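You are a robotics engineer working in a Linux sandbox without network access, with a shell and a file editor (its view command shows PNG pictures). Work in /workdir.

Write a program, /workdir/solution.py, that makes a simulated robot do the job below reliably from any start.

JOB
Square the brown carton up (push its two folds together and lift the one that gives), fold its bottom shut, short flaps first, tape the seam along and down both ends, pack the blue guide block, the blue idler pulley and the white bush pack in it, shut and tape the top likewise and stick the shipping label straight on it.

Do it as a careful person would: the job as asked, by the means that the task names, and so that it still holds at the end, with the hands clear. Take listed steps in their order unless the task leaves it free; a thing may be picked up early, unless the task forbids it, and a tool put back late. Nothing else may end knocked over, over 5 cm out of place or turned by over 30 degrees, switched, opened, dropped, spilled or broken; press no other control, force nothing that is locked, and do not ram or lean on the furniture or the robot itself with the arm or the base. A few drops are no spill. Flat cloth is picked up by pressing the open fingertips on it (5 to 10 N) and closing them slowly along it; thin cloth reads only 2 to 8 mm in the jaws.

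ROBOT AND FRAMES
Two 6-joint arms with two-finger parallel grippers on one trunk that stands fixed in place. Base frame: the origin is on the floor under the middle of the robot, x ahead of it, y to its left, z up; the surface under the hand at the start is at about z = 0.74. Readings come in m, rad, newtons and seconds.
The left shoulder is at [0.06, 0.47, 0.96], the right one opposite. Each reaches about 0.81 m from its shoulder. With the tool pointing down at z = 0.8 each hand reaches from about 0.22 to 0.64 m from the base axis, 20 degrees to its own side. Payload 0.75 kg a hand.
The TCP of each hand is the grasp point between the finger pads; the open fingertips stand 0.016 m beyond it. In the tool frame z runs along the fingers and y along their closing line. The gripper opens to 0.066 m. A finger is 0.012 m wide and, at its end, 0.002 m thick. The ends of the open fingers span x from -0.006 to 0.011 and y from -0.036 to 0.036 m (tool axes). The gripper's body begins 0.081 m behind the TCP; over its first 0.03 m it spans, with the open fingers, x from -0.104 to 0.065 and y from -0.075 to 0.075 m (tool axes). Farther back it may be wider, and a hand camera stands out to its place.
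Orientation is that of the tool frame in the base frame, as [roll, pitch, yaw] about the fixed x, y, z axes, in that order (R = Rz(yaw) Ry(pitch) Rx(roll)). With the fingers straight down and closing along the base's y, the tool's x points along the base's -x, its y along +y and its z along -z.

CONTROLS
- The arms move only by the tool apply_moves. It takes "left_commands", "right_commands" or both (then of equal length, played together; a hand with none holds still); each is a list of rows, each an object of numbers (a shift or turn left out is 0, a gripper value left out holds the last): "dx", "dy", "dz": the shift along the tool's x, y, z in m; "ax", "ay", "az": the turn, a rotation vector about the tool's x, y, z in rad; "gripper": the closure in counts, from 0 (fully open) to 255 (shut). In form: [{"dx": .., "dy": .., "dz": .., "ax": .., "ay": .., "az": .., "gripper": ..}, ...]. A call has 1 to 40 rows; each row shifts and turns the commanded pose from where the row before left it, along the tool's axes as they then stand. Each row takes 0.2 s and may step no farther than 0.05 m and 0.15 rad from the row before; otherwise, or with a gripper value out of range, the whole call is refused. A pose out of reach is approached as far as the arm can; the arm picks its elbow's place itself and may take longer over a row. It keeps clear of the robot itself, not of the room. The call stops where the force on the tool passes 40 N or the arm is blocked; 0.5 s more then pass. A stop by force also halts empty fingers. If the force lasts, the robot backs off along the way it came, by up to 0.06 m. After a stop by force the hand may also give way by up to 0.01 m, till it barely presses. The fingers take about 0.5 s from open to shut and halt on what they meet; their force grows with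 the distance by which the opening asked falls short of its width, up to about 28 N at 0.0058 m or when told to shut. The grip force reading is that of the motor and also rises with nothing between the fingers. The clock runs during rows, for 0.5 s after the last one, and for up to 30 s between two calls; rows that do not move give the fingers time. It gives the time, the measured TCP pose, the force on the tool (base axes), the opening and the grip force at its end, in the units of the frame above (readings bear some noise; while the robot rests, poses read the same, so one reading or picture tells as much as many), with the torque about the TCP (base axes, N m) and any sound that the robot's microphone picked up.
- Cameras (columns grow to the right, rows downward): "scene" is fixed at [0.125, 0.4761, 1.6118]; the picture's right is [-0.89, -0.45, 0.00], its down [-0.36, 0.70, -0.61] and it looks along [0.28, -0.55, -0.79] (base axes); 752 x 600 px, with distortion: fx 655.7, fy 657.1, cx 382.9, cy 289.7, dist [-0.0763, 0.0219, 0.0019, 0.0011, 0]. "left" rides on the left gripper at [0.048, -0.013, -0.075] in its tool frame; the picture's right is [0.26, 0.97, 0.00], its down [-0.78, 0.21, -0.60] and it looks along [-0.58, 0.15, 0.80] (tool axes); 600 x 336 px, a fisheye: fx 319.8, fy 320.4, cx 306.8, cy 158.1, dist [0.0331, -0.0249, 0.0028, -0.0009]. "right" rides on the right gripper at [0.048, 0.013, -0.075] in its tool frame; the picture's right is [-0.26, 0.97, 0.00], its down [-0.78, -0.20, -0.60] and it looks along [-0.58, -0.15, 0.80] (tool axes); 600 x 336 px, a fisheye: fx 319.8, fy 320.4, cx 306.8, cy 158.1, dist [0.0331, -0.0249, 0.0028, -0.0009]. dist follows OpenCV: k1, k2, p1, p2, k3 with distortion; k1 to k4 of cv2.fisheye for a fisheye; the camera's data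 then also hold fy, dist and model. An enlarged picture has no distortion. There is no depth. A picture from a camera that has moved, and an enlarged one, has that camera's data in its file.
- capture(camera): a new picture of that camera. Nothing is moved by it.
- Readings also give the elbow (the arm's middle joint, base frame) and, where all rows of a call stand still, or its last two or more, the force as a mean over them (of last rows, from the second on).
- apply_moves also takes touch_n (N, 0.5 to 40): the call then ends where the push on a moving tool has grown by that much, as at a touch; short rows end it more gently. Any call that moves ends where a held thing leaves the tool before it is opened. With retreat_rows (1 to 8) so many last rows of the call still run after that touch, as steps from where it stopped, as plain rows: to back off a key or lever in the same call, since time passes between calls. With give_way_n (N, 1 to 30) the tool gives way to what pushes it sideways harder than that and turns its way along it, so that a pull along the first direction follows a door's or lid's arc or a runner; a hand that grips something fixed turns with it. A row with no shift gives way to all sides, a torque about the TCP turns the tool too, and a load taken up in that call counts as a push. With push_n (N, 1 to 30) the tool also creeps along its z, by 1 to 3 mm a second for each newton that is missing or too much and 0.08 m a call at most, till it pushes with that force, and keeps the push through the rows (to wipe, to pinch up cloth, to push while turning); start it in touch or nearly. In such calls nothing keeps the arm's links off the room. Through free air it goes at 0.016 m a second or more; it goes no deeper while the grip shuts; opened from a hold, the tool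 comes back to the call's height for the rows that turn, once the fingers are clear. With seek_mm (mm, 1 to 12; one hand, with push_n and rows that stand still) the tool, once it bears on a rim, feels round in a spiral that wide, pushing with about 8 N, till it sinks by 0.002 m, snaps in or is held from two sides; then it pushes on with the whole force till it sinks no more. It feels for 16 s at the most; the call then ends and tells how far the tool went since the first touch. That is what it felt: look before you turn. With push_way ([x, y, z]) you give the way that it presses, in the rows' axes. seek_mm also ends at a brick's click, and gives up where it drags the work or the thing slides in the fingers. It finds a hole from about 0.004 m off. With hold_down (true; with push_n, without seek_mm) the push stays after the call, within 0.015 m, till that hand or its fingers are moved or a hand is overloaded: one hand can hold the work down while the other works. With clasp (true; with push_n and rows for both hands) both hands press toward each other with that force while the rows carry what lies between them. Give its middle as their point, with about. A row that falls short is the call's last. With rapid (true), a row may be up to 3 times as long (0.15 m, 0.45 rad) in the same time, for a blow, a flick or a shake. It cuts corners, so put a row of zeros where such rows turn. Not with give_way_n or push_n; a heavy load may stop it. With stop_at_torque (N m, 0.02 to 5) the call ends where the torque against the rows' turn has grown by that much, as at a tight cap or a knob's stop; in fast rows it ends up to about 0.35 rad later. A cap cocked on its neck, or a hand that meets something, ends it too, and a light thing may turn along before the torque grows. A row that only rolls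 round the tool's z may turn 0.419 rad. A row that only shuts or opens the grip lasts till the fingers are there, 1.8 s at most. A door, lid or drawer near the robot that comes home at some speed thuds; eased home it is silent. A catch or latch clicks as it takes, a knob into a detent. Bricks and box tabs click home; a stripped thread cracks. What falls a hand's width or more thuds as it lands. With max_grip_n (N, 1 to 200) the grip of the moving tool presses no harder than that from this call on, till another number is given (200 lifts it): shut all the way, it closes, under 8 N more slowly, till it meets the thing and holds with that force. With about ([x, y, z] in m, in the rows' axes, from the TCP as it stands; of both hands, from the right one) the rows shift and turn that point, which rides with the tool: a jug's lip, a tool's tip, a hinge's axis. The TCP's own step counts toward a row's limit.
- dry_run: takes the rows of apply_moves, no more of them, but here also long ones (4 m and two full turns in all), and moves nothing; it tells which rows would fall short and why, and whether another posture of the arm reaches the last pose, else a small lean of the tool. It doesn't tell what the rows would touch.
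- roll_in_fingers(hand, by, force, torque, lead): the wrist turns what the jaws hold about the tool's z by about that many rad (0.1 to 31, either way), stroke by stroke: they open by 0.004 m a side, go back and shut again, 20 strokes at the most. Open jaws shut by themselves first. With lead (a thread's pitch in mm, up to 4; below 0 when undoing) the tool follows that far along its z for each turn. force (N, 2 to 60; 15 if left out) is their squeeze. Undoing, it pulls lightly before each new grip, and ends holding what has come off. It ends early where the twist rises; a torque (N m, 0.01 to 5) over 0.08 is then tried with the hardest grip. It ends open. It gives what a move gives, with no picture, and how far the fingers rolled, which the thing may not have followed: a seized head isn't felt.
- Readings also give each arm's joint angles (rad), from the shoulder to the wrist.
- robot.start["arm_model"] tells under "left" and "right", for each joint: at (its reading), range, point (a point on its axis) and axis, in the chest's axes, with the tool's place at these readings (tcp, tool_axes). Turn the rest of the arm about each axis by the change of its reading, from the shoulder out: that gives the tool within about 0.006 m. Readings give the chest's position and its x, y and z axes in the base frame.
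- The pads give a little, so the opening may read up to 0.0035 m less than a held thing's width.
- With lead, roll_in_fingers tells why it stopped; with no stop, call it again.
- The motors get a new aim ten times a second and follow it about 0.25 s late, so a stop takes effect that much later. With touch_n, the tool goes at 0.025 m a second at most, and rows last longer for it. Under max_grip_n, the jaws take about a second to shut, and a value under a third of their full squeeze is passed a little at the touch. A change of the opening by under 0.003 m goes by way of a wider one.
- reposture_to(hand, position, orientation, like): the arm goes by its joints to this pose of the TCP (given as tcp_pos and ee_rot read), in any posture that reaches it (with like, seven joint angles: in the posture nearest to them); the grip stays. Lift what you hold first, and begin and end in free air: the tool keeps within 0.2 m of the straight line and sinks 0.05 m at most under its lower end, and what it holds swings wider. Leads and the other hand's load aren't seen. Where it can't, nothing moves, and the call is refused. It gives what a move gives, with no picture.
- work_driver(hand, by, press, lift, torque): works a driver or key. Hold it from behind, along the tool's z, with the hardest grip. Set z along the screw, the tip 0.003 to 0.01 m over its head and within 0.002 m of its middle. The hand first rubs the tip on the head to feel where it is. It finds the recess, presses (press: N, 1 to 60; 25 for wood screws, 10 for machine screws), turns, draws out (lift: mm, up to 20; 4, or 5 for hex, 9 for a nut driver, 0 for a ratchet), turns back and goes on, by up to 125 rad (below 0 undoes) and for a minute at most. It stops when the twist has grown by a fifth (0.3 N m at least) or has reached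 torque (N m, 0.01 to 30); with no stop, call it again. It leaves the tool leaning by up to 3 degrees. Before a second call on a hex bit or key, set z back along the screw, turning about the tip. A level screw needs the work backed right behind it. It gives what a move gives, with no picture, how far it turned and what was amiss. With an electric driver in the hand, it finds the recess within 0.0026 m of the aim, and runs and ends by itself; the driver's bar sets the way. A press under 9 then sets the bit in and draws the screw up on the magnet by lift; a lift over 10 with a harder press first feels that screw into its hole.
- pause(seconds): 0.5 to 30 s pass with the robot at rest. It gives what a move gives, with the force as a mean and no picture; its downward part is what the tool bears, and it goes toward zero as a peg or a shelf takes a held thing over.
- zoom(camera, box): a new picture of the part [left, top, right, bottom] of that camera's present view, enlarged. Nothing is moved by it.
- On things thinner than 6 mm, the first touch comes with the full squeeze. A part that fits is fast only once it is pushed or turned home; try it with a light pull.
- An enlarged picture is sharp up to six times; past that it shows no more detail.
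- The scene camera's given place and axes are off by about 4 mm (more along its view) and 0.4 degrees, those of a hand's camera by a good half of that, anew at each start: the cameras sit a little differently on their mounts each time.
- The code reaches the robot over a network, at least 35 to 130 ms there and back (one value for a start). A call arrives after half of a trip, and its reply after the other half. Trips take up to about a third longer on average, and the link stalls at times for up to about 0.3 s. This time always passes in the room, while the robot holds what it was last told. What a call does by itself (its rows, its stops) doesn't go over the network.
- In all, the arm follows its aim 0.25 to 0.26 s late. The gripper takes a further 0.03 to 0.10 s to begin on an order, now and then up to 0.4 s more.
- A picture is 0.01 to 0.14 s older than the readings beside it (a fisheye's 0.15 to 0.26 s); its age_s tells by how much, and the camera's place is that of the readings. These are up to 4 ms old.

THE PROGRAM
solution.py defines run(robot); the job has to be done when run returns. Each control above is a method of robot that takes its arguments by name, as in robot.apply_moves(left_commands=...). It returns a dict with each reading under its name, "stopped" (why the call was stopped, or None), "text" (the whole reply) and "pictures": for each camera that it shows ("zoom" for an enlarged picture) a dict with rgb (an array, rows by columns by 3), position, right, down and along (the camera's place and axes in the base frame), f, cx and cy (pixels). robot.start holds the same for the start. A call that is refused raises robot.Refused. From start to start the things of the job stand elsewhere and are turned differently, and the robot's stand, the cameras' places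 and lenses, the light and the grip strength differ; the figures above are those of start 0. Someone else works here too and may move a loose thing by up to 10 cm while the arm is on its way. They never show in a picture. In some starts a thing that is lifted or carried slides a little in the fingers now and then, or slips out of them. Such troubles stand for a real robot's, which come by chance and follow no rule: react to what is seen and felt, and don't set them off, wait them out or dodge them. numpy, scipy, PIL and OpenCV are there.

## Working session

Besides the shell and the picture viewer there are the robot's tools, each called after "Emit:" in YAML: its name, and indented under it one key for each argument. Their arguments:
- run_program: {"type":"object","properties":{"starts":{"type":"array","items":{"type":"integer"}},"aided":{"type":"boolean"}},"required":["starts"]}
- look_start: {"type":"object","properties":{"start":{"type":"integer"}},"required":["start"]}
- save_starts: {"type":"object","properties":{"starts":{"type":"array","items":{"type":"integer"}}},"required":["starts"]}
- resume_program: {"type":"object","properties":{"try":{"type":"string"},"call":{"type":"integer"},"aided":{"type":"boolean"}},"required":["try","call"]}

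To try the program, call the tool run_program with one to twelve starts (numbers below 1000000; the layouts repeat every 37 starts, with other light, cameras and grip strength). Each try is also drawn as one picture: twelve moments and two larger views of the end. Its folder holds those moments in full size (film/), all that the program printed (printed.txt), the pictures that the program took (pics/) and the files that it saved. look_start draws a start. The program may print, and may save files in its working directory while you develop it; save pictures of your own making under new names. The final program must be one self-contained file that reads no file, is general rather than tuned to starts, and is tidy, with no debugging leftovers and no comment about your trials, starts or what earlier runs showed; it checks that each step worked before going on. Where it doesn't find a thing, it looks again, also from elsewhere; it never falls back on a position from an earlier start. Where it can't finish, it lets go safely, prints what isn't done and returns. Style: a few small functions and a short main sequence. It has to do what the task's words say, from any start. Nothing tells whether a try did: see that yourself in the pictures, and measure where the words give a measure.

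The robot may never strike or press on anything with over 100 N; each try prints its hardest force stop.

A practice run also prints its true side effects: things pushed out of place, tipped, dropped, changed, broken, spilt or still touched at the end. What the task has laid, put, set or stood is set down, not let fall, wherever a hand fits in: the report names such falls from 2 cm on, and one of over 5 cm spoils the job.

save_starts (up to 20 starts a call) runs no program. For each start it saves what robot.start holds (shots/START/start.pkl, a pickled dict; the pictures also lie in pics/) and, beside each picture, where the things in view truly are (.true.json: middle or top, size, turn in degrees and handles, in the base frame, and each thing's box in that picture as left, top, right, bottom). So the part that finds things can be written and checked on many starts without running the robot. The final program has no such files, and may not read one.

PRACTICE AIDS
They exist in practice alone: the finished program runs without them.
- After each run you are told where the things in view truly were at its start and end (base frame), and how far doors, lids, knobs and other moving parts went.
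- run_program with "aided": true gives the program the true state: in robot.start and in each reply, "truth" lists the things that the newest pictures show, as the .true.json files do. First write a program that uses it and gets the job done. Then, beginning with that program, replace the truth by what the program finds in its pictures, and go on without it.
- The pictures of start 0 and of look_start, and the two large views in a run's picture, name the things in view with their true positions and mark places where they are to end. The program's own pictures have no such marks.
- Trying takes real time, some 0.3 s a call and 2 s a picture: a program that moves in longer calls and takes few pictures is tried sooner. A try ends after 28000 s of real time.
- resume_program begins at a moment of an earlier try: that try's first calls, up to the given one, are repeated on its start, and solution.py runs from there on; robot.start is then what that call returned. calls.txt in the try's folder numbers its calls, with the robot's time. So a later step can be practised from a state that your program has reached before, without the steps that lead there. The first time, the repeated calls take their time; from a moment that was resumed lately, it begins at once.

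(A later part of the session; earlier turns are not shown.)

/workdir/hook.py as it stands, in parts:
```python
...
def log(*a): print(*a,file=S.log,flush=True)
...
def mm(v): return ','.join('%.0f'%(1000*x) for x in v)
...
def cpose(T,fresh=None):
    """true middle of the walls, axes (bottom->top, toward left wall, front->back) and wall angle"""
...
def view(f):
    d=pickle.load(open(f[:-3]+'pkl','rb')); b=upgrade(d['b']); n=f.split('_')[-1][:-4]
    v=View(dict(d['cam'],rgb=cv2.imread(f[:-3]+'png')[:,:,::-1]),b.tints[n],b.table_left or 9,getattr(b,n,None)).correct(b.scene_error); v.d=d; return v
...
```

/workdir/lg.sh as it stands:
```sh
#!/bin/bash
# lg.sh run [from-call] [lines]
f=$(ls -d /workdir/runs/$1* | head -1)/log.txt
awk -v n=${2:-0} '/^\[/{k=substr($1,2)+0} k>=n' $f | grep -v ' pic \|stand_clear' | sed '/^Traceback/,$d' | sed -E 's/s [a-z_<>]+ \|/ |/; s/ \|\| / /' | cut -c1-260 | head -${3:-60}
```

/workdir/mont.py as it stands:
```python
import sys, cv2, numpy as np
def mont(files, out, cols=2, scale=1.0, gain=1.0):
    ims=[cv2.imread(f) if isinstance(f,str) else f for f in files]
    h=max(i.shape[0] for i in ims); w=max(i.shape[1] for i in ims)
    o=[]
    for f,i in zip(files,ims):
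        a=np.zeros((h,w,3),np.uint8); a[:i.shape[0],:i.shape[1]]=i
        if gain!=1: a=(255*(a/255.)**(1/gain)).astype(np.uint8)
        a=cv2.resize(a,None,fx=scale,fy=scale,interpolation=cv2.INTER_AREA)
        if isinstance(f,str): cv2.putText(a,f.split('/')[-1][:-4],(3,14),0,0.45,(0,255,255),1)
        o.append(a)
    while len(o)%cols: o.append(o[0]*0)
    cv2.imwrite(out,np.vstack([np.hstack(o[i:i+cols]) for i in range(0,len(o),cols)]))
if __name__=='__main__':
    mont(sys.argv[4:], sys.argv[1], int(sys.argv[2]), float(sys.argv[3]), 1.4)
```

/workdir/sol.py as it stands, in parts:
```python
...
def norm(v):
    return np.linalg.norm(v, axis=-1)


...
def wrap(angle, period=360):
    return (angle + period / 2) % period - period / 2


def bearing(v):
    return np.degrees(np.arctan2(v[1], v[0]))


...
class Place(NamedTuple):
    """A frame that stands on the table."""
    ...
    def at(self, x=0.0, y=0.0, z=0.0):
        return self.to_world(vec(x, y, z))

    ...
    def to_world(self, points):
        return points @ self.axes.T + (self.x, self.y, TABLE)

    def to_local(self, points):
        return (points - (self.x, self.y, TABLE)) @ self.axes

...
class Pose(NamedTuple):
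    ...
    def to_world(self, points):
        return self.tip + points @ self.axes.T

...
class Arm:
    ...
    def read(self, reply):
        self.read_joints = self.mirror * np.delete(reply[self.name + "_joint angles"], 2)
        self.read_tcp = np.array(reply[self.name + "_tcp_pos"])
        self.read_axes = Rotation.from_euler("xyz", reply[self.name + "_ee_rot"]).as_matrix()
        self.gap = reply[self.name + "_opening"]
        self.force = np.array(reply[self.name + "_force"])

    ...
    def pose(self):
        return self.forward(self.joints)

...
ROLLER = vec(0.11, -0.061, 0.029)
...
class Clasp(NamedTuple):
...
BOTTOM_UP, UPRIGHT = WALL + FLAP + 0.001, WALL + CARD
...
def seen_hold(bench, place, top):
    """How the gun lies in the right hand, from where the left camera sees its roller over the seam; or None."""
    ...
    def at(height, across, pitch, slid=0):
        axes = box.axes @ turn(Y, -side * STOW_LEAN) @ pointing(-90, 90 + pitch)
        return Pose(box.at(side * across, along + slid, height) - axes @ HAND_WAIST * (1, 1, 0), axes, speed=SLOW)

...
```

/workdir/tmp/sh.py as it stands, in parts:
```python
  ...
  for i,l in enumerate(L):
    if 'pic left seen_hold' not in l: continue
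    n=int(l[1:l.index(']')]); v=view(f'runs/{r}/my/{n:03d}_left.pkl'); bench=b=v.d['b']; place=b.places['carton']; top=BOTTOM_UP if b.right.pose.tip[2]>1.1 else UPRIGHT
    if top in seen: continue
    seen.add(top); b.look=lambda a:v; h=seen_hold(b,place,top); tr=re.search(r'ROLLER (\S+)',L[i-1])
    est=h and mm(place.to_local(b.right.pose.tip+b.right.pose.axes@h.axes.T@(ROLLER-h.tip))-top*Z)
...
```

```bash
cd /workdir && sed -n 526,548p runs/109_start41*/log.txt | grep -v " pic " | cut -c1-250; sed -n 566,590p runs/109_start41*/log.txt | grep -v " pic " | cut -c1-250;  ./lg.sh 109_start22 150 9
```

```text
[497] 1241s take_gun<run_tape | r 450,-640,745 e -0,-1,0 f -2,1,1 o50 <gun 44,-18,8 -25,-1,-55 t0> || C 398,-167,792 y40 up90 p-0 w88 rb89 rt94
[498] 1244s take_gun<run_tape | r 450,-640,806 e 0,-1,1 f 2,-2,-8 o22 <gun 41,-16,12 -19,1,-59 t6> || C 398,-167,792 y40 up90 p-0 w88 bt51 rb89 rt94
[499] 1248s run_tape<tape_seam | l 348,-110,940 e 1,-0,-1 f -2,5,0 o66 | r 449,-639,806 e -1,-0,1 f 2,-2,-7 o22 <gun 41,-15,12 -20,1,-59 t6> || C 397,-167,792 y40 up90 p0 w88 bb90 bt51 fb90 ft51 lb89 lt91 rt94
[500] 1251s run_tape<tape_seam | l 350,-106,850 e 3,3,-0 f -4,6,20 o65 | r 449,-640,806 e -1,-1,1 f 1,-1,-8 o22 <gun 42,-17,12 -20,1,-59 t6> || C 398,-167,792 y40 up90 p-0 w88 bb90 bt90 fb90 ft90 lb89 lt91 rb89 rt94
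[501] 1259s run_tape<tape_seam | l 350,-107,850 e 3,3,-0 f -2,7,20 o65 | r 553,-321,1075 e 2,2,-13 f 2,0,-7 o22 ROLLER 11,-187,52 sl90 hand91 F 1,-1,-7 t92 || C 398,-168,792 y40 up90 p-0 w88 bb90 bt90 fb90 ft90 lb89 lt91 rb89 rt94
[502] 1261s run_tape<tape_seam | l 350,-107,850 e 3,3,-0 f -3,5,20 o65 | r 528,-289,1055 e 2,3,-4 f 6,1,-2 o22 ROLLER 15,-135,34 sl94 hand95 F 5,-3,-2 t92 || C 398,-168,792 y40 up90 p-0 w88 bb90 bt90 fb90 ft90 lb89 lt91 rb89 rt94
  ! call 505 follows<roll_tape  {'heard': 'rip'}
[505] 1268s follows<roll_tape | l 350,-107,851 e 3,3,0 f -3,8,24 o66 | r 596,-390,858 e 7,-16,2 f 14,-11,-1 o22 ROLLER 6,-136,-63 sl144 hand147 F 3,-17,-1 t91 || C 398,-168,792 y40 up90 p-0 w88 bt90 ft90 lt91 rt94
[506] 1268s bear<roll_tape | l 350,-107,851 e 3,3,0 f -3,6,20 o66 | r 600,-387,858 e 12,-14,1 f 1,-4,0 o22 ROLLER 6,-137,-62 sl144 hand148 F -2,-3,0 t91 || C 398,-168,792 y40 up90 p-0 w88 bt90 ft90 lt91 rt94
  ! call 507 follows<roll_tape  {'heard': 'snap, rip'}
[507] 1270s follows<roll_tape | l 350,-107,851 e 3,3,0 f -3,5,19 o66 | r 597,-383,928 e 11,-11,-8 f 9,-4,-5 o22 ROLLER 4,-136,-3 sl141 hand145 F 4,-9,-5 t90 || C 398,-168,792 y40 up90 p-0 w88 bt90 ft90 lt91 rt94
  ! call 508 follows<roll_tape  {'heard': 'rip'}
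[508] 1274s follows<roll_tape | l 350,-107,851 e 3,3,0 f -2,6,20 o66 | r 507,-284,989 e 3,-12,-18 f 7,-1,-3 o23 ROLLER -5,-137,-35 sl88 hand95 F 4,-6,-3 t89 || C 398,-168,792 y40 up90 p-0 w88 bt90 ft90 lt91 rt94
[509] 1275s bear<roll_tape | l 350,-107,851 e 3,3,0 f -2,6,20 o66 | r 507,-283,978 e 2,-11,-30 f 3,-2,-2 o23 ROLLER -6,-136,-47 sl88 hand95 F 1,-4,-2 t89 || C 398,-168,792 y40 up90 p-0 w88 bt90 ft90 lt91 rt94
  ! call 510 follows<roll_tape  {'heard': 'snap, rip, snap, rip'}
[510] 1277s follows<roll_tape | l 350,-107,851 e 3,3,0 f -5,10,23 o66 | r 473,-248,985 e 24,-43,-31 f 15,-7,-6 o24 ROLLER -12,-138,-40 sl73 hand81 F 7,-15,-6 t87 || C 398,-168,792 y40 up90 p-0 w88 bt90 ft90 lt91 rt94
  ! call 511 run_tape<tape_seam  {'heard': 'rip'}
[511] 1279s run_tape<tape_seam | l 350,-107,851 e 3,2,0 f -2,6,19 o66 | r 474,-227,1070 e 1,2,-18 f 1,1,-6 o22 ROLLER 8,-64,43 sl90 hand90 F 1,0,-6 t91 || C 398,-168,792 y40 up90 p-0 w88 bt90 ft90 lt91 rt94
[512] 1282s run_tape<tape_seam | l 486,-12,936 e 6,-0,-4 f -3,4,0 o0 | r 475,-227,1071 e 1,2,-16 f 2,-0,-6 o22 ROLLER 10,-66,44 sl90 hand90 F 1,-1,-6 t92 || C 398,-167,792 y40 up90 p0 w88 bt90 ft90 lt91 rt94
[513] 1286s fold_up<run_tape | l 331,471,1049 e 1,1,-1 f 3,0,1 o66 | r 475,-227,1074 e 1,2,-14 f 1,2,-5 o22 ROLLER 10,-66,46 sl90 hand90 F 2,0,-5 t92 || C 398,-167,792 y40 up90 p0 w88 bt90 ft90 lt91 rt94
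[514] 1288s run_tape<tape_seam | r 552,-321,1072 e 1,2,-16 f -4,-0,-6 o22 ROLLER 7,-187,46 sl90 hand90 F -4,3,-6 t92 || C 398,-167,792 y40 up90 p0 w88 bt90 ft90 lt91 rt94
  ! call 515 lay_gun<put_gun  {'heard': 'snap'}
[534] 1341s take_gun<run_tape | r 463,-639,804 e 1,-1,-1 f 2,-2,-7 o22 <gun 41,-16,12 -20,1,-59 t6> || C 398,-167,792 y40 up90 p0 w88 rt94
[535] 1346s run_tape<tape_seam | l 349,-120,940 e -1,-3,-1 f -0,1,1 o66 | r 463,-639,805 e -0,-1,-0 f 2,-2,-7 o22 <gun 42,-16,13 -20,1,-59 t6> || C 398,-167,792 y40 up90 p0 w88 bt90 ft90 lt91 rt94
[536] 1348s run_tape<tape_seam | l 350,-116,851 e -1,1,0 f -4,7,19 o66 | r 463,-639,805 e -0,-1,-0 f 2,-1,-6 o22 <gun 42,-16,11 -20,1,-59 t6> || C 400,-172,792 y40 up90 p-0 w88 bt90 ft90 lt91 rt94
[537] 1357s run_tape<tape_seam | l 350,-116,850 e -1,1,-0 f -3,6,21 o66 | r 554,-327,1075 e -2,0,-13 f 2,1,-6 o22 ROLLER 1,-190,58 sl90 hand91 F 2,-1,-6 t91 || C 400,-172,792 y40 up90 p-0 w88 bt90 ft90 lt91 rt94
[538] 1358s run_tape<tape_seam | l 350,-116,850 e -1,1,-0 f -3,6,20 o66 | r 531,-298,1057 e 0,-1,-2 f 4,1,-3 o22 ROLLER 8,-137,37 sl95 hand95 F 4,-2,-3 t92 || C 400,-172,792 y40 up90 p-0 w88 bt90 ft90 lt91 rt94
  ! call 541 follows<roll_tape  {'heard': 'rip, snap, rip'}
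[541] 1365s follows<roll_tape | l 350,-116,850 e -1,1,-0 f -4,8,22 o66 | r 606,-391,861 e -1,-0,-6 f 12,-7,-5 o22 ROLLER 0,-137,-54 sl146 hand148 F 4,-13,-5 t90 || C 400,-172,792 y40 up90 p-0 w88 bt90 ft90 lt91 rt94
[542] 1366s bear<roll_tape | l 350,-116,850 e -1,1,-0 f -5,8,21 o66 | r 606,-390,860 e -1,-0,-7 f 12,-8,-5 o22 ROLLER 0,-137,-55 sl146 hand149 F 4,-14,-5 t90 || C 400,-172,792 y40 up90 p-0 w88 bt90 ft90 lt91 rt94
  ! call 543 follows<roll_tape  {'heard': 'snap, rip'}
[543] 1368s follows<roll_tape | l 349,-116,850 e -1,1,-0 f -4,6,19 o66 | r 601,-372,938 e -3,16,-10 f 8,-2,-5 o22 ROLLER 4,-124,15 sl143 hand147 F 5,-6,-5 t89 || C 400,-172,792 y40 up90 p-0 w88 bt90 ft90 lt91 rt94
  ! call 544 follows<roll_tape  {'heard': 'rip'}
[544] 1372s follows<roll_tape | l 349,-116,850 e -1,1,-0 f -3,5,18 o66 | r 513,-280,1028 e 0,-1,1 f 3,1,7 o22 ROLLER 1,-100,12 sl99 hand98 F 3,-1,7 t90 || C 400,-172,792 y40 up90 p-0 w88 bt90 ft90 lt91 rt94
[545] 1373s bear<roll_tape | l 349,-116,850 e -1,1,-0 f -2,5,19 o66 | r 513,-280,1027 e 0,-2,-1 f 4,0,7 o22 ROLLER 1,-100,12 sl99 hand98 F 3,-2,7 t90 || C 400,-172,792 y40 up90 p-0 w88 bt90 ft90 lt91 rt94
  ! call 546 follows<roll_tape  {'heard': 'rip'}
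[546] 1375s follows<roll_tape | l 349,-116,850 e -1,0,-0 f -3,6,20 o66 | r 454,-212,1036 e -0,-3,0 f 3,1,8 o22 ROLLER 1,-43,12 sl88 hand87 F 2,-1,8 t90 || C 400,-172,792 y40 up90 p-0 w88 bt90 ft90 lt91 rt94
[547] 1381s roll_tape<run_tape | l 433,-113,851 e 0,0,1 f -0,1,20 o0 | r 454,-212,1036 e -1,-3,1 f 4,1,7 o22 ROLLER -1,-42,13 sl89 hand87 F 3,-2,7 t90 || C 400,-172,792 y40 up90 p-0 w88 bt90 ft90 lt91 rt94
[548] 1382s bear<roll_tape | l 433,-113,851 e 0,0,0 f -0,1,20 o0 | r 454,-212,1036 e -1,-3,1 f 1,-0,5 o22 ROLLER -1,-42,13 sl89 hand87 F 1,-1,5 t90 || C 400,-172,792 y40 up90 p-0 w88 bt90 ft90 lt91 rt94
  ! call 549 follows<roll_tape  {'heard': 'rip, rip, rip'}
[549] 1385s follows<roll_tape | l 433,-113,851 e 0,0,0 f -1,0,21 o0 | r 339,-68,1037 e 6,-3,-0 f 1,-3,9 o22 ROLLER 3,107,12 sl78 hand78 F -2,-3,9 t89 || C 400,-172,792 y40 up90 p-0 w88 bt90 ft90 lt91 rt94
  ! call 550 follows<roll_tape  {'heard': 'rip'}
[550] 1389s follows<roll_tape | l 433,-113,851 e 0,0,0 f -0,0,20 o0 | r 243,39,947 e -1,-3,-8 f -5,1,-4 o23 ROLLER -3,137,-33 sl39 hand32 F -3,4,-4 t88 || C 400,-172,792 y40 up90 p-0 w88 bt90 ft90 lt91 rt94
[551] 1389s bear<roll_tape | l 433,-113,851 e 0,0,0 f -1,-1,20 o0 | r 243,39,947 e -1,-3,-8 f -5,6,-4 o23 ROLLER -3,137,-33 sl39 hand32 F 0,8,-4 t88 || C 400,-172,792 y40 up90 p-0 w88 bt90 ft90 lt91 rt94
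  ! call 552 follows<roll_tape  {'heard': 'rip, snap, rip, snap'}
[552] 1394s follows<roll_tape | l 433,-113,851 e 1,-0,1 f -0,1,21 o0 | r 260,23,1016 e -0,1,-9 f 0,5,-4 o23 ROLLER 10,244,-10 sl83 hand79 F 3,4,-4 t90 || C 400,-172,792 y40 up90 p-0 w88 bt90 ft90 lt91 rt94
[150] 270 | r 459,-356,755 e -1,-0,2 f -4,-2,13 o0 C 468,-353,747 y-11 up-0 p-0 w2
[151] 270 | r 459,-356,755 e -1,-0,2 f 1,1,8 o0 C 468,-353,747 y-11 up-0 p-0 w2
[152] 276 | r 363,-227,813 e 0,-2,-0 f 0,-0,-3 o0 C 378,-236,747 y-1 up0 p-0 w2
    see carton11/0 375,-238 y-1.5 m0.84 ERR -2,-2 y-0.3
[158] 287 | l 634,336,1075 e 253,357,234 f -4,2,-1 o0 | r 371,-461,846 e 2,-0,1 f -0,0,1 o11 C 378,-236,747 y-1 up-0 p-0 w2
    FLIP left reposture<<genexpr>
[160] 292 | l 382,-22,842 e 1,-1,1 f -2,2,1 o0 C 378,-236,747 y-1 up-0 p0 w2
[161] 296 | l 365,-45,751 e -16,-23,10 f -2,8,5 o0 | r 366,-422,744 e -4,17,-0 f 2,-4,-2 o10 C 373,-209,747 y-1 up0 p0 w2
[162] 299 | l 378,-41,762 e -3,-19,21 f -5,10,20 o0 | r 375,-398,865 e 3,-20,-4 f 2,-16,-0 o9 C 384,-195,806 y-2 up-0 p-17 w2
```

```bash
cd /workdir && python3 - <<'EOF'
import glob,re,numpy as np
for f in sorted(glob.glob('runs/10[2-9]_*/log.txt')):
    L=[l for l in open(f) if l.startswith('[') and 'raise_fold' in l]
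    out=[]
    for i,l in enumerate(L):
        m=re.search(r'\| l (\S+) e (\S+) f \S+ o\d+.*?\| r (\S+) e (\S+)',l)
        if m:
            a,ea,b,eb=[np.array(list(map(float,g.split(',')))) for g in m.groups()]
            if b[2]<765 and i+1<len(L):
                w=re.search(r' w(\d+)',L[i+1]); out.append(f"d{np.linalg.norm(a-b):.0f} lz{a[2]:.0f} ey{ea[1]:.0f},{eb[1]:.0f} ->w{w and w[1]}")
    if out: print(f.split('/')[1],' | '.join(out))
EOF
d=$(ls -d runs/109_start41*); python3 mont.py tmp/a.png 2 1.2 $d/my/504_left.png $d/my/540_left.png
```

```text
102_start17 d416 lz740 ey-3,-2 ->w50
102_start18 d417 lz742 ey-1,-0 ->w49
102_start19 d415 lz741 ey-1,1 ->w51
102_start20 d413 lz742 ey-3,1 ->w49
102_start21 d413 lz742 ey-6,-2 ->w49
102_start23 d413 lz740 ey-2,3 ->w49
102_start25 d414 lz741 ey-2,2 ->w50
102_start34 d416 lz742 ey-3,-1 ->w50
107_start20 d415 lz740 ey-2,1 ->w49
107_start23 d415 lz741 ey-2,1 ->w51
107_start26 d416 lz740 ey-2,-0 ->w49
107_start27 d412 lz741 ey-6,1 ->w49
107_start28 d415 lz740 ey-3,0 ->w50
107_start31 d440 lz740 ey0,0 ->w2 | d440 lz741 ey0,0 ->w2 | d414 lz741 ey-5,-3 ->w49
107_start33 d415 lz741 ey-2,1 ->w50
107_start35 d414 lz742 ey-2,2 ->w50
107_start36 d414 lz741 ey-0,2 ->w49
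107_start52 d414 lz742 ey-3,-0 ->w50
107_start67 d415 lz743 ey-4,-1 ->w50
109_start22 d377 lz751 ey-23,17 ->w2 | d417 lz743 ey-2,-1 ->w50
109_start31 d414 lz741 ey-3,-0 ->w50
109_start35 d413 lz743 ey-4,1 ->w50
109_start38 d416 lz743 ey-2,-1 ->w50
109_start39 d416 lz742 ey0,2 ->w51
109_start40 d415 lz739 ey-3,-1 ->w50
109_start41 d415 lz740 ey-2,0 ->w51
109_start42 d414 lz741 ey-1,2 ->w49
109_start43 d416 lz741 ey-1,-0 ->w50
109_start44 d417 lz741 ey-2,-1 ->w49
109_start45 d415 lz740 ey-2,1 ->w50
109_start46 d414 lz741 ey-2,1 ->w49
```

View /workdir/tmp/a.png

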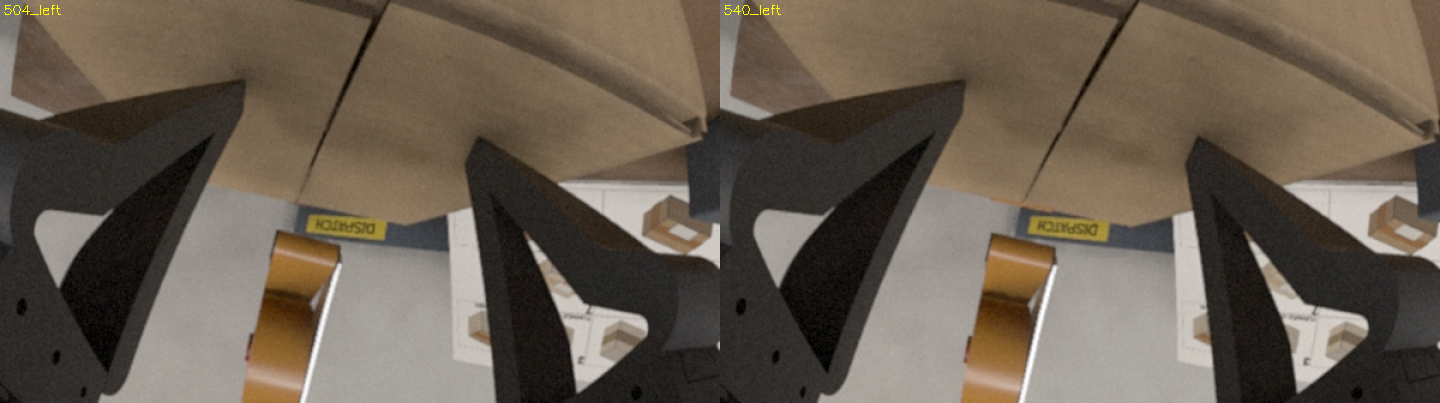

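```bash
cd /workdir && cat hook.py | head -150; grep -n "see carton" runs/109_start41*/log.txt | awk -F: '$1>505 && $1<570' | cut -c1-120
```

```text
import sys,os,pickle,time,traceback,shutil
import sol
from sol import *
np.set_printoptions(precision=3,suppress=True,linewidth=220)
OPT={}
class S: th=2; C=None; stale=''; n=0; T={}; fresh=set(); clock=0; log=None; b=None
def log(*a): print(*a,file=S.log,flush=True)
def say(*a): print(*a); log(*a)
def mm(v): return ','.join('%.0f'%(1000*x) for x in v)
def who():
    f=sys._getframe(2); o=[]
    while f and len(o)<2:
        if f.f_code.co_name not in ('call','mv','send','play','move','travel','perform','look','run','<lambda>','call_','play_','move_','<module>','_run_code','_run_module_as_main','_run_module_code','run_path'): o.append(f.f_code.co_name)
        f=f.f_back
    return '<'.join(o)
def tplaces(T):
    o={}
    for th,k,dy,off in ((BLOCK,'blue guide block',90,0),(PULLEY,'blue idler pulley',0,0),(PACK,'white bush pack',0,0),(LABEL,'shipping label',90,0),(FLAT,'brown carton',90,(0,-.085)),(GUN,'red tape gun',0,0)):
        if k not in T: continue
        t=T[k]; p=Place(*t['centre'][:2],t['yaw']+dy)
        if off: p=Place(*p.at(*off)[:2],p.yaw)
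        if th is GUN: p=Place(*Place(*t['handles'][0][:2],p.yaw).at(.124,.027)[:2],p.yaw)
        o[th.name]=p
    return o
def cpose(T,fresh=None):
    """true middle of the walls, axes (bottom->top, toward left wall, front->back) and wall angle"""
    fresh=fresh or S.fresh or set(T); th=S.th
    for n,f in (('left wall',0),('right wall',0),('back wall',180)):
        if n in fresh: th=S.th=abs(f-T[n]['now'])
    u=vec(0,-cos(th),sin(th)); n=vec(0,sin(th),cos(th))*.00175; A=[];B=[]
    for w,c,h in (('front',-.085*u-.00175*Z,.0505),('back',.085*u+.00175*Z,.0505),('left',.12*Y+n,.047),('right',-.12*Y-n,.047)):
        for k,key,p in (('brown carton' if w=='front' else w+' wall','centre',c),(w+' top flap','pivot',c+h*X),(w+' bottom flap','pivot',c-h*X)):
            if k in fresh: A.append(p); B.append(T[k][key])
    A=np.array(A);B=np.array(B)
    if len(A)>2 and np.linalg.svd(A-A.mean(0))[1][1]>.01:
        R=Rotation.align_vectors(B-B.mean(0),A-A.mean(0))[0].as_matrix(); S.C=(B.mean(0)-R@A.mean(0),R); S.stale=''
    else: S.stale='?'
    return S.C
def truth():
    T=S.T; o=''
    if T and cpose(T):
        c,R=S.C; o+=f"C{S.stale} {mm(c)} y{wrap(bearing(R[:,1])-90):.0f} up{np.degrees(np.arctan2(R[2,0],R[2,2])):.0f} p{np.degrees(np.arcsin(R[2,1])):.0f} w{S.th:.0f}"
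    for n in sorted(S.fresh):
        if abs(T[n].get('now',0))>=1 and 'wall' not in n: o+=' %s%d'%(''.join(w[0] for w in n.split()[:2]),T[n]['now'])
    return o
_call,_play,_locate=Rig.call,Rig.play,sol.locate
def call_(s,control,**k):
    if control=='reposture_to': log('    FLIP',k['hand'],who())
    r=_call(s,control,**k); S.n+=1; S.clock=r.get('clock',S.clock)
    if 'truth' in r:
        S.fresh={t['name'].replace('brown carton ','') for t in r['truth']}
        for t in r['truth']: S.T[t['name'].replace('brown carton ','')]=t
    known=('left_','right_','chest','clock','truth','pictures','text','stopped','left joints allow','right joints allow','taken','stops so')
    ex={a:b for a,b in r.items() if not a.startswith(known) and 'times;' not in a}
    if ex or r['stopped']: (log if list(ex)==['heard'] and not r['stopped'] else say)('  ! call',S.n,who(),(r['stopped'] or '').split('; the')[0].replace(' (the readings are from after the stop)',''),ex)
    if control=='apply_moves' and 'scene' in r.get('pictures',{}): cv2.imwrite(f'my/m{S.n:03d}.jpg',r['pictures']['scene']['rgb'][:,:,::-1])
    if control=='capture':
        c=k['camera']; p=r['pictures'][c]; cv2.imwrite(f'my/{S.n:03d}_{c}.png',p['rgb'][:,:,::-1])
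        pickle.dump({'cam':{k:v for k,v in p.items() if k!='rgb'},'T':S.T,'fresh':S.fresh,'b':s,'who':who()},open(f'my/{S.n:03d}_{c}.pkl','wb')); log(f'[{S.n}] pic {c}',who())
    return r
def play_(s,orders):
    ok=_play(s,orders); o=f'[{S.n}] {S.clock:.0f}s {who()}'
    for a in s.arms:
        if a in orders or a.aim.push.any(): o+=f' | {a.name[0]} {mm(a.pose.tip)} e {mm(a.pose.tip-a.aim.tip)} f {mm(a.force/1000)} o{a.gap*1000:.0f}'
    g=S.T.get('red tape gun')
    if 'red tape gun' in S.fresh and 60<g['tilt']<120 and cpose(S.T):
        c,R=S.C; P=Place(c[0],c[1],wrap(bearing(R[:,1])-90,180)); h=P.to_local(vec(*g['handles'][0])); d=P.to_local(vec(*g['centre']))-h
        sl=np.degrees(np.arctan2(-d[2],-d[1]))+10.2; r=h+turn(X,sl)@vec(0,-.234,-.034); r[0]=h[0]+2.4*d[0]
        n=P.axes.T@s.right.pose.axes@GUN_GRIP.axes.T@X
        o+=f" ROLLER {mm(r-Z*(c[2]-TABLE+.0525))} sl{sl:.0f} hand{np.degrees(np.arctan2(-n[2],-n[1])):.0f} F {mm(P.axes.T@s.right.force/1000)} t{g['tilt']}"
    else:
      for a in s.arms:
        for k in ('red tape gun','blue guide block','blue idler pulley','white bush pack','shipping label'):
            if k in S.fresh and a.gap<.06 and norm(a.pose.tip-S.T[k]['centre'])<.1: o+=f" <{k.split()[-1]} "+' '.join(mm((x-a.pose.tip)@a.pose.axes) for x in [S.T[k]['centre']]+S.T[k].get('handles',[]))+f" t{S.T[k]['tilt']}>"
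    log(o,'||',truth()); return ok
def locate_(view,thing,place,reach,swing):
    p,m=_locate(view,thing,place,reach,swing); t=tplaces(S.T).get(thing.name)
    if 'carton' in thing.name and S.T and cpose(S.T):
        c,R=S.C; t=Place(c[0],c[1],bearing(R[:,1])-90)
        if thing.corners[:,0].max()>.13: t=Place(*t.at(0,-.085*(1-cos(S.th)))[:2],t.yaw)
    if 'fit_errors' not in who(): m>.28 and log(f'    see {thing.name}{thing.corners[:,2].max()*1000:.0f}/{thing.roll} {mm(p[:2])} y{p.yaw:.1f} m{m:.2f}',f'ERR {mm(vec(*p[:2])-t[:2])} y{wrap(p.yaw-t.yaw,180):.1f}' if t else '')
    return p,m
_fit=sol.fit_errors
def fit_(b,views,place):
    r=_fit(b,views,place); p=b.places['carton']; S.fit=' '.join(str(int(100*edge_rays(v,p,.005)[0].mean())) for v in views); log('    FIT',len(views),r,S.fit,[mm(a.joint_error) for a in b.arms],[mm(a.camera_error) for a in b.arms],mm(b.scene_error)); return r
sol.fit_errors=fit_
Rig.__getstate__=lambda s:{k:v for k,v in s.__dict__.items() if k!='robot'}
_move=Rig.move
def move_(s,plan):
    if not any(w in who() for w in OPT.get('fine','-').split(',')): return _move(s,plan)
    for i in range(max(map(len,plan.values()))):
        ok=_move(s,{a:[p[min(i,len(p)-1)]] for a,p in plan.items()})
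        if 'snap' in OPT:
            for c in OPT['snap'].split(','): peek(s,s.places['carton'].at(.03,.02,.11) if c=='zbox' else getattr(s,c[1:]).pose.to_world(.03*Z)) if c[0]=='z' else s.call('capture',camera=c)
        if not ok: break
    return ok
def peek(b,point,half=70):
    if not hasattr(S,'v'): S.v=b.look()
    r,c=S.v.project(point); r,c=int(np.clip(r,half,599-half)),int(np.clip(c,half,751-half))
    p=b.call('zoom',camera='scene',box=[c-half,r-half,c+half,r+half])['pictures']['zoom']
    cv2.imwrite(f'my/{S.n:03d}_zoom.png',cv2.resize(p['rgb'][:,:,::-1],(400,400),interpolation=cv2.INTER_AREA))
def run(robot):
    Rig.move=move_
    Rig.call,Rig.play,sol.locate=call_,play_,locate_
    os.makedirs('my',exist_ok=True); os.makedirs('state',exist_ok=True); S.log=open('log.txt','w'); shutil.copy('/workdir/sol.py','sol.txt')
    steps=getattr(sol,'STEPS',[]); first=0
    if 'resume' in OPT:
        c=[pickle.load(open(f,'rb')) for f in OPT['resume']]
        b,S.n,S.T=min(c,key=lambda x:sum(norm(a.read_tcp-robot.start[a.name+'_tcp_pos']) for a in x[0].arms)); b.robot=robot; first=int(OPT.get('as',OPT['step'])); b.__dict__.setdefault('load',None); b.__dict__.setdefault('carton',standing_box(BOTTOM_UP,*LONG_IN) if first>4 else FLAT); upgrade(b)
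    else:
        b=Bench(robot)
        for t in robot.start.get('truth',[]): S.T[t['name'].replace('brown carton ','')]=t
    S.b=b
    def keep(i):
        if i!=first: b.wait(.5)
        pickle.dump((b,S.n,S.T),open(f'state/{i}@{S.n}.pkl','wb'))
    try:
        for i in range(first,int(OPT.get('stop',len(steps)))+1):
            keep(i)
            if i==int(OPT.get('stop',len(steps))): break
            log('=====',i,steps[i][0])
            try: steps[i][1](b,*steps[i][2:])
            except Failed as e:
                say(f'RETRY step {i} call {S.n}:',e); log('   ','<'.join(f'{f.name}:{f.lineno}' for f in traceback.extract_tb(e.__traceback__)[1:])); let_go(b); steps[i][1](b,*steps[i][2:])
        if 'x' in OPT:
            import extra; getattr(extra,OPT['x'])(b)
        say(f'DONE {S.clock:.0f}s call {S.n}',truth())
    except Failed as e: say(f'FAILED step {i} call {S.n} {S.clock:.0f}s:',e,truth()); log(traceback.format_exc())
    except Exception: say(traceback.format_exc()[-900:])
def upgrade(b):
    for a in b.arms:
        if not hasattr(a,'sent'): a.sent=Pose(a.sent_tcp,a.sent_axes); a.arrivals=0
        if len(a.camera_error)==3: a.camera_error=np.r_[a.camera_error@np.array([[.26*a.side,.97,0],[-.78,.21*a.side,-.6],[-.58,.15*a.side,.8]]).T,0,0,0]
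    return b
def view(f):
    d=pickle.load(open(f[:-3]+'pkl','rb')); b=upgrade(d['b']); n=f.split('_')[-1][:-4]
    v=View(dict(d['cam'],rgb=cv2.imread(f[:-3]+'png')[:,:,::-1]),b.tints[n],b.table_left or 9,getattr(b,n,None)).correct(b.scene_error); v.d=d; return v
_ot=Arm.legs_to
def ot_(a,poses,over):
    try: return _ot(a,poses,over)
    except Failed:
        for p in poses: log('   ',mm(p.tip),'STAND' if p.meets_stand() else '',*['%.2f %s'%(a.margin(q),q.round(1)) for q in a.postures(p)])
        raise
Arm.legs_to=ot_
516:    see carton190/0 408,-149 y24.5 m0.47 ERR 10,18 y-15.6
517:    see carton157/0 391,-164 y39.5 m0.86 ERR -6,3 y-0.6
521:    see carton157/0 391,-164 y39.5 m0.88 ERR -6,3 y-0.6
557:    see carton105/0 396,-170 y40.0 m0.89 ERR -2,-3 y-0.3
```

```bash
cd /workdir && cat > tmp/hold.py <<'EOF'
import sys; sys.path.insert(0,'/workdir')
from hook import *
import glob,re
for lg in sorted(sum((glob.glob(f'runs/{a}*/log.txt') for a in sys.argv[1:]),[])):
    L=open(lg).read().split('\n'); d=lg[:-8]; o=[]
    for i,l in enumerate(L):
        if 'pic left seen_hold' in l:
            n=int(l[1:l.index(']')]); v=view(f'{d}/my/{n:03d}_left.pkl'); b=v.d['b']; b.look=lambda a=None:v
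            top=BOTTOM_UP if b.right.pose.tip[2]>1.09 else UPRIGHT
            h=seen_hold(b,b.places['carton'],top); m=re.search(r'ROLLER (\S+)',L[i-1])
            if not h: o.append('none'); continue
            P=b.places['carton']; r=P.to_local(b.right.pose.to_world((ROLLER-h.tip)@h.axes))-top*Z
            c,R=cpose(v.d['T'],v.d['fresh']); Q=Place(c[0],c[1],wrap(bearing(R[:,1])-90,180))
            nx=[re.search(r'\| r \S+ e (\S+).*ROLLER (\S+)',x) for x in L[i:i+12] if 'follows' in x and x[0]=='['][:3]
            o.append(f"{n}: seen {mm(r)} true {m and m[1]} box {mm(Q.to_local(P.at())[:2])} > "+' '.join(x[2] for x in nx if x))
    for x in o: print(d[5:],x)
EOF
python3 tmp/hold.py 109 107
```

```text
107_start20 239: seen -13,-134,40 true -6,-137,39 box 4,-1 > 5,-137,-56 7,-125,21 3,-100,13
107_start20 445: seen -17,-133,42 true -14,-136,42 box 2,-0 > 6,-137,-54 6,-124,17 4,-99,13
107_start23 242: seen 5,-135,44 true 14,-136,41 box 3,-2 > 6,-137,-58 9,-122,16 6,-99,12
107_start23 456: seen 4,-136,43 true 7,-136,42 box -2,-2 > 0,-136,-55 3,-123,20 0,-100,12
107_start26 203: seen -5,-132,37 true -3,-133,36 box -4,-1 > -1,-137,-55 3,-126,17 0,-98,13
107_start26 414: seen -15,-137,41 true -10,-137,40 box -7,-2 > -5,-136,-54 -0,-123,20 -4,-102,12
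107_start27 210: seen -10,-135,38 true -2,-138,38 box 5,2 > 6,-136,-55 10,-124,20 5,-103,12
107_start27 437: seen -17,-136,44 true -13,-136,42 box 3,5 > -1,-136,-52 12,-117,20 9,-96,12
107_start28 205: seen -5,-134,44 true 2,-138,42 box 2,2 > 6,-137,-56 11,-126,15 2,-94,13
107_start28 423: seen -6,-136,43 true -1,-138,44 box -2,3 > 1,-136,-54 2,-128,11 0,-102,12
107_start31 291: seen -14,-135,44 true -9,-134,40 box 2,-6 > -0,-137,-57 3,-121,23 2,-97,12
107_start33 247: seen -7,-133,44 true -6,-134,40 box 13,-7 > -2,-136,-56 1,-124,15 -2,-96,11
107_start33 455: seen -5,-134,45 true 1,-136,45 box 11,-8 > 2,-136,-52 1,-123,16 2,-100,12
107_start35 270: seen -3,-137,45 true -2,-140,41 box 11,-2 > -3,-136,-55 -0,-125,13 -3,-99,12
107_start36 226: seen -23,-133,53 true -12,-139,44 box 7,3 > 7,-137,-60 12,-121,19 12,-99,12
107_start36 462: seen -21,-136,44 true -17,-139,40 box 3,5 > -0,-136,-55 4,-122,13 2,-99,13
107_start52 230: seen -1,-134,43 true -0,-132,42 box 18,2 > -0,-137,-55 4,-125,18 0,-96,13
107_start52 433: seen -3,-133,41 true -7,-131,41 box 15,3 > -7,-137,-61 -3,-125,11 -5,-93,12
107_start67 227: seen -14,-131,42 true -11,-134,40 box 0,1 > -4,-136,-56 4,-120,19 1,-98,12
107_start67 433: seen -18,-135,46 true -14,-137,45 box -3,-0 > -2,-136,-54 -2,-121,21 -3,-101,13
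109_start22 308: seen 1,-137,45 true 9,-139,40 box -1,-3 > 4,-137,-56 8,-123,18 3,-101,12
109_start22 512: seen -1,-135,41 true 3,-131,40 box -3,4 > -1,-136,-54 0,-123,17 -1,-95,12
109_start31 243: seen -17,-135,42 true -11,-132,40 box 3,-4 > -1,-137,-56 5,-122,21 2,-96,12
109_start31 453: seen -16,-135,44 true -9,-134,40 box 1,-6 > 2,-136,-51 5,-121,21 3,-96,13
109_start35 321: seen -17,-137,48 true -5,-144,46 box 14,-8 > 11,-137,-55 13,-124,21 16,-105,12
109_start35 561: seen -19,-136,46 true -15,-144,44 box 11,-7 > -0,-136,-52 -1,-124,18 3,-106,12
109_start38 220: seen -5,-137,49 true 8,-133,43 box 2,5 > 9,-137,-61 12,-131,7 6,-83,12
109_start38 431: seen -3,-136,49 true 3,-127,46 box 1,9 > -5,-135,-62 -0,-133,3 0,-84,12
109_start39 209: seen -3,-135,49 true 0,-137,43 box -1,-4 > -1,-138,-58 3,-126,11 0,-92,12
109_start40 205: seen -19,-136,44 true -12,-139,41 box -3,8 > 5,-137,-56 8,-122,22 4,-102,12
109_start40 405: seen -5,-134,42 true 2,-138,43 box -5,8 > 2,-136,-54 6,-124,21 2,-101,12
109_start41 256: seen -0,-136,45 true 3,-140,43 box 1,3 > -0,-136,-53 4,-123,18 0,-102,12
109_start41 504: seen 9,-136,57 true 15,-135,34 box -3,8 > 6,-136,-63 4,-136,-3 -5,-137,-35
109_start41 540: seen 2,-135,39 true 8,-137,37 box -2,4 > 0,-137,-54 4,-124,15 1,-100,12
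109_start42 205: seen -3,-135,43 true 6,-134,43 box 5,-1 > 5,-137,-54 11,-122,21 4,-98,12
109_start42 406: seen -3,-135,43 true -3,-131,42 box 3,3 > -5,-137,-53 -2,-119,23 -4,-93,13
109_start43 222: seen -12,-133,32 true -9,-136,30 box 4,2 > 0,-137,-57 0,-131,5 -6,-96,12
109_start43 265: seen -8,-132,40 true -1,-131,36 box 5,5 > 3,-137,-56 5,-127,9 2,-95,12
109_start43 485: seen -4,-133,42 true -4,-138,39 box 1,-2 > -4,-137,-53 -2,-124,13 1,-100,13
109_start44 222: seen -18,-135,42 true -8,-138,38 box 8,-1 > 6,-138,-57 11,-124,20 5,-101,12
109_start44 457: seen -20,-135,40 true -13,-133,39 box 4,4 > 2,-136,-50 3,-121,20 -1,-97,13
109_start45 237: seen -12,-134,42 true -10,-134,41 box 1,-0 > -2,-137,-56 4,-123,18 2,-99,12
109_start45 430: seen -5,-131,37 true -1,-130,37 box -1,4 > -7,-136,-56 -2,-124,10 -0,-94,12
109_start46 222: seen 8,-132,34 true 11,-134,33 box 7,2 > 4,-137,-59 4,-132,6 -0,-94,12
109_start46 475: seen -4,-132,39 true -3,-134,40 box 4,1 > 1,-137,-56 1,-126,13 -1,-100,13
```

```bash
cd /workdir && cat > tmp/t1.py <<'EOF'
import sys; sys.path.insert(0,'/workdir')
from hook import *
import glob,re
ims=[]
for lg in sorted(glob.glob('runs/109*/log.txt')):
    d=lg[:-8]; l=[l for l in open(lg) if 'pic left seen_hold' in l][-1 if '41' not in d else 1]
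    n=int(l[1:l.index(']')]); v=view(f'{d}/my/{n:03d}_left.pkl'); m=v.maps
    t=m['tape']>0; x=(m['warm']-m['yellow'])
    im=v.picture['rgb'][:,:,::-1].copy(); im[t&(x>-.05)]=(0,255,0); im[t&(x<=-.05)]=(255,0,0); im[t&(x<=-.15)]=(0,0,255); ims.append(im[120:,150:450])
cv2.imwrite('tmp/a.png',np.vstack([np.hstack(ims[i:i+4]) for i in (0,4,8)]))
EOF
python3 tmp/t1.py
```

```text
(no output)
```

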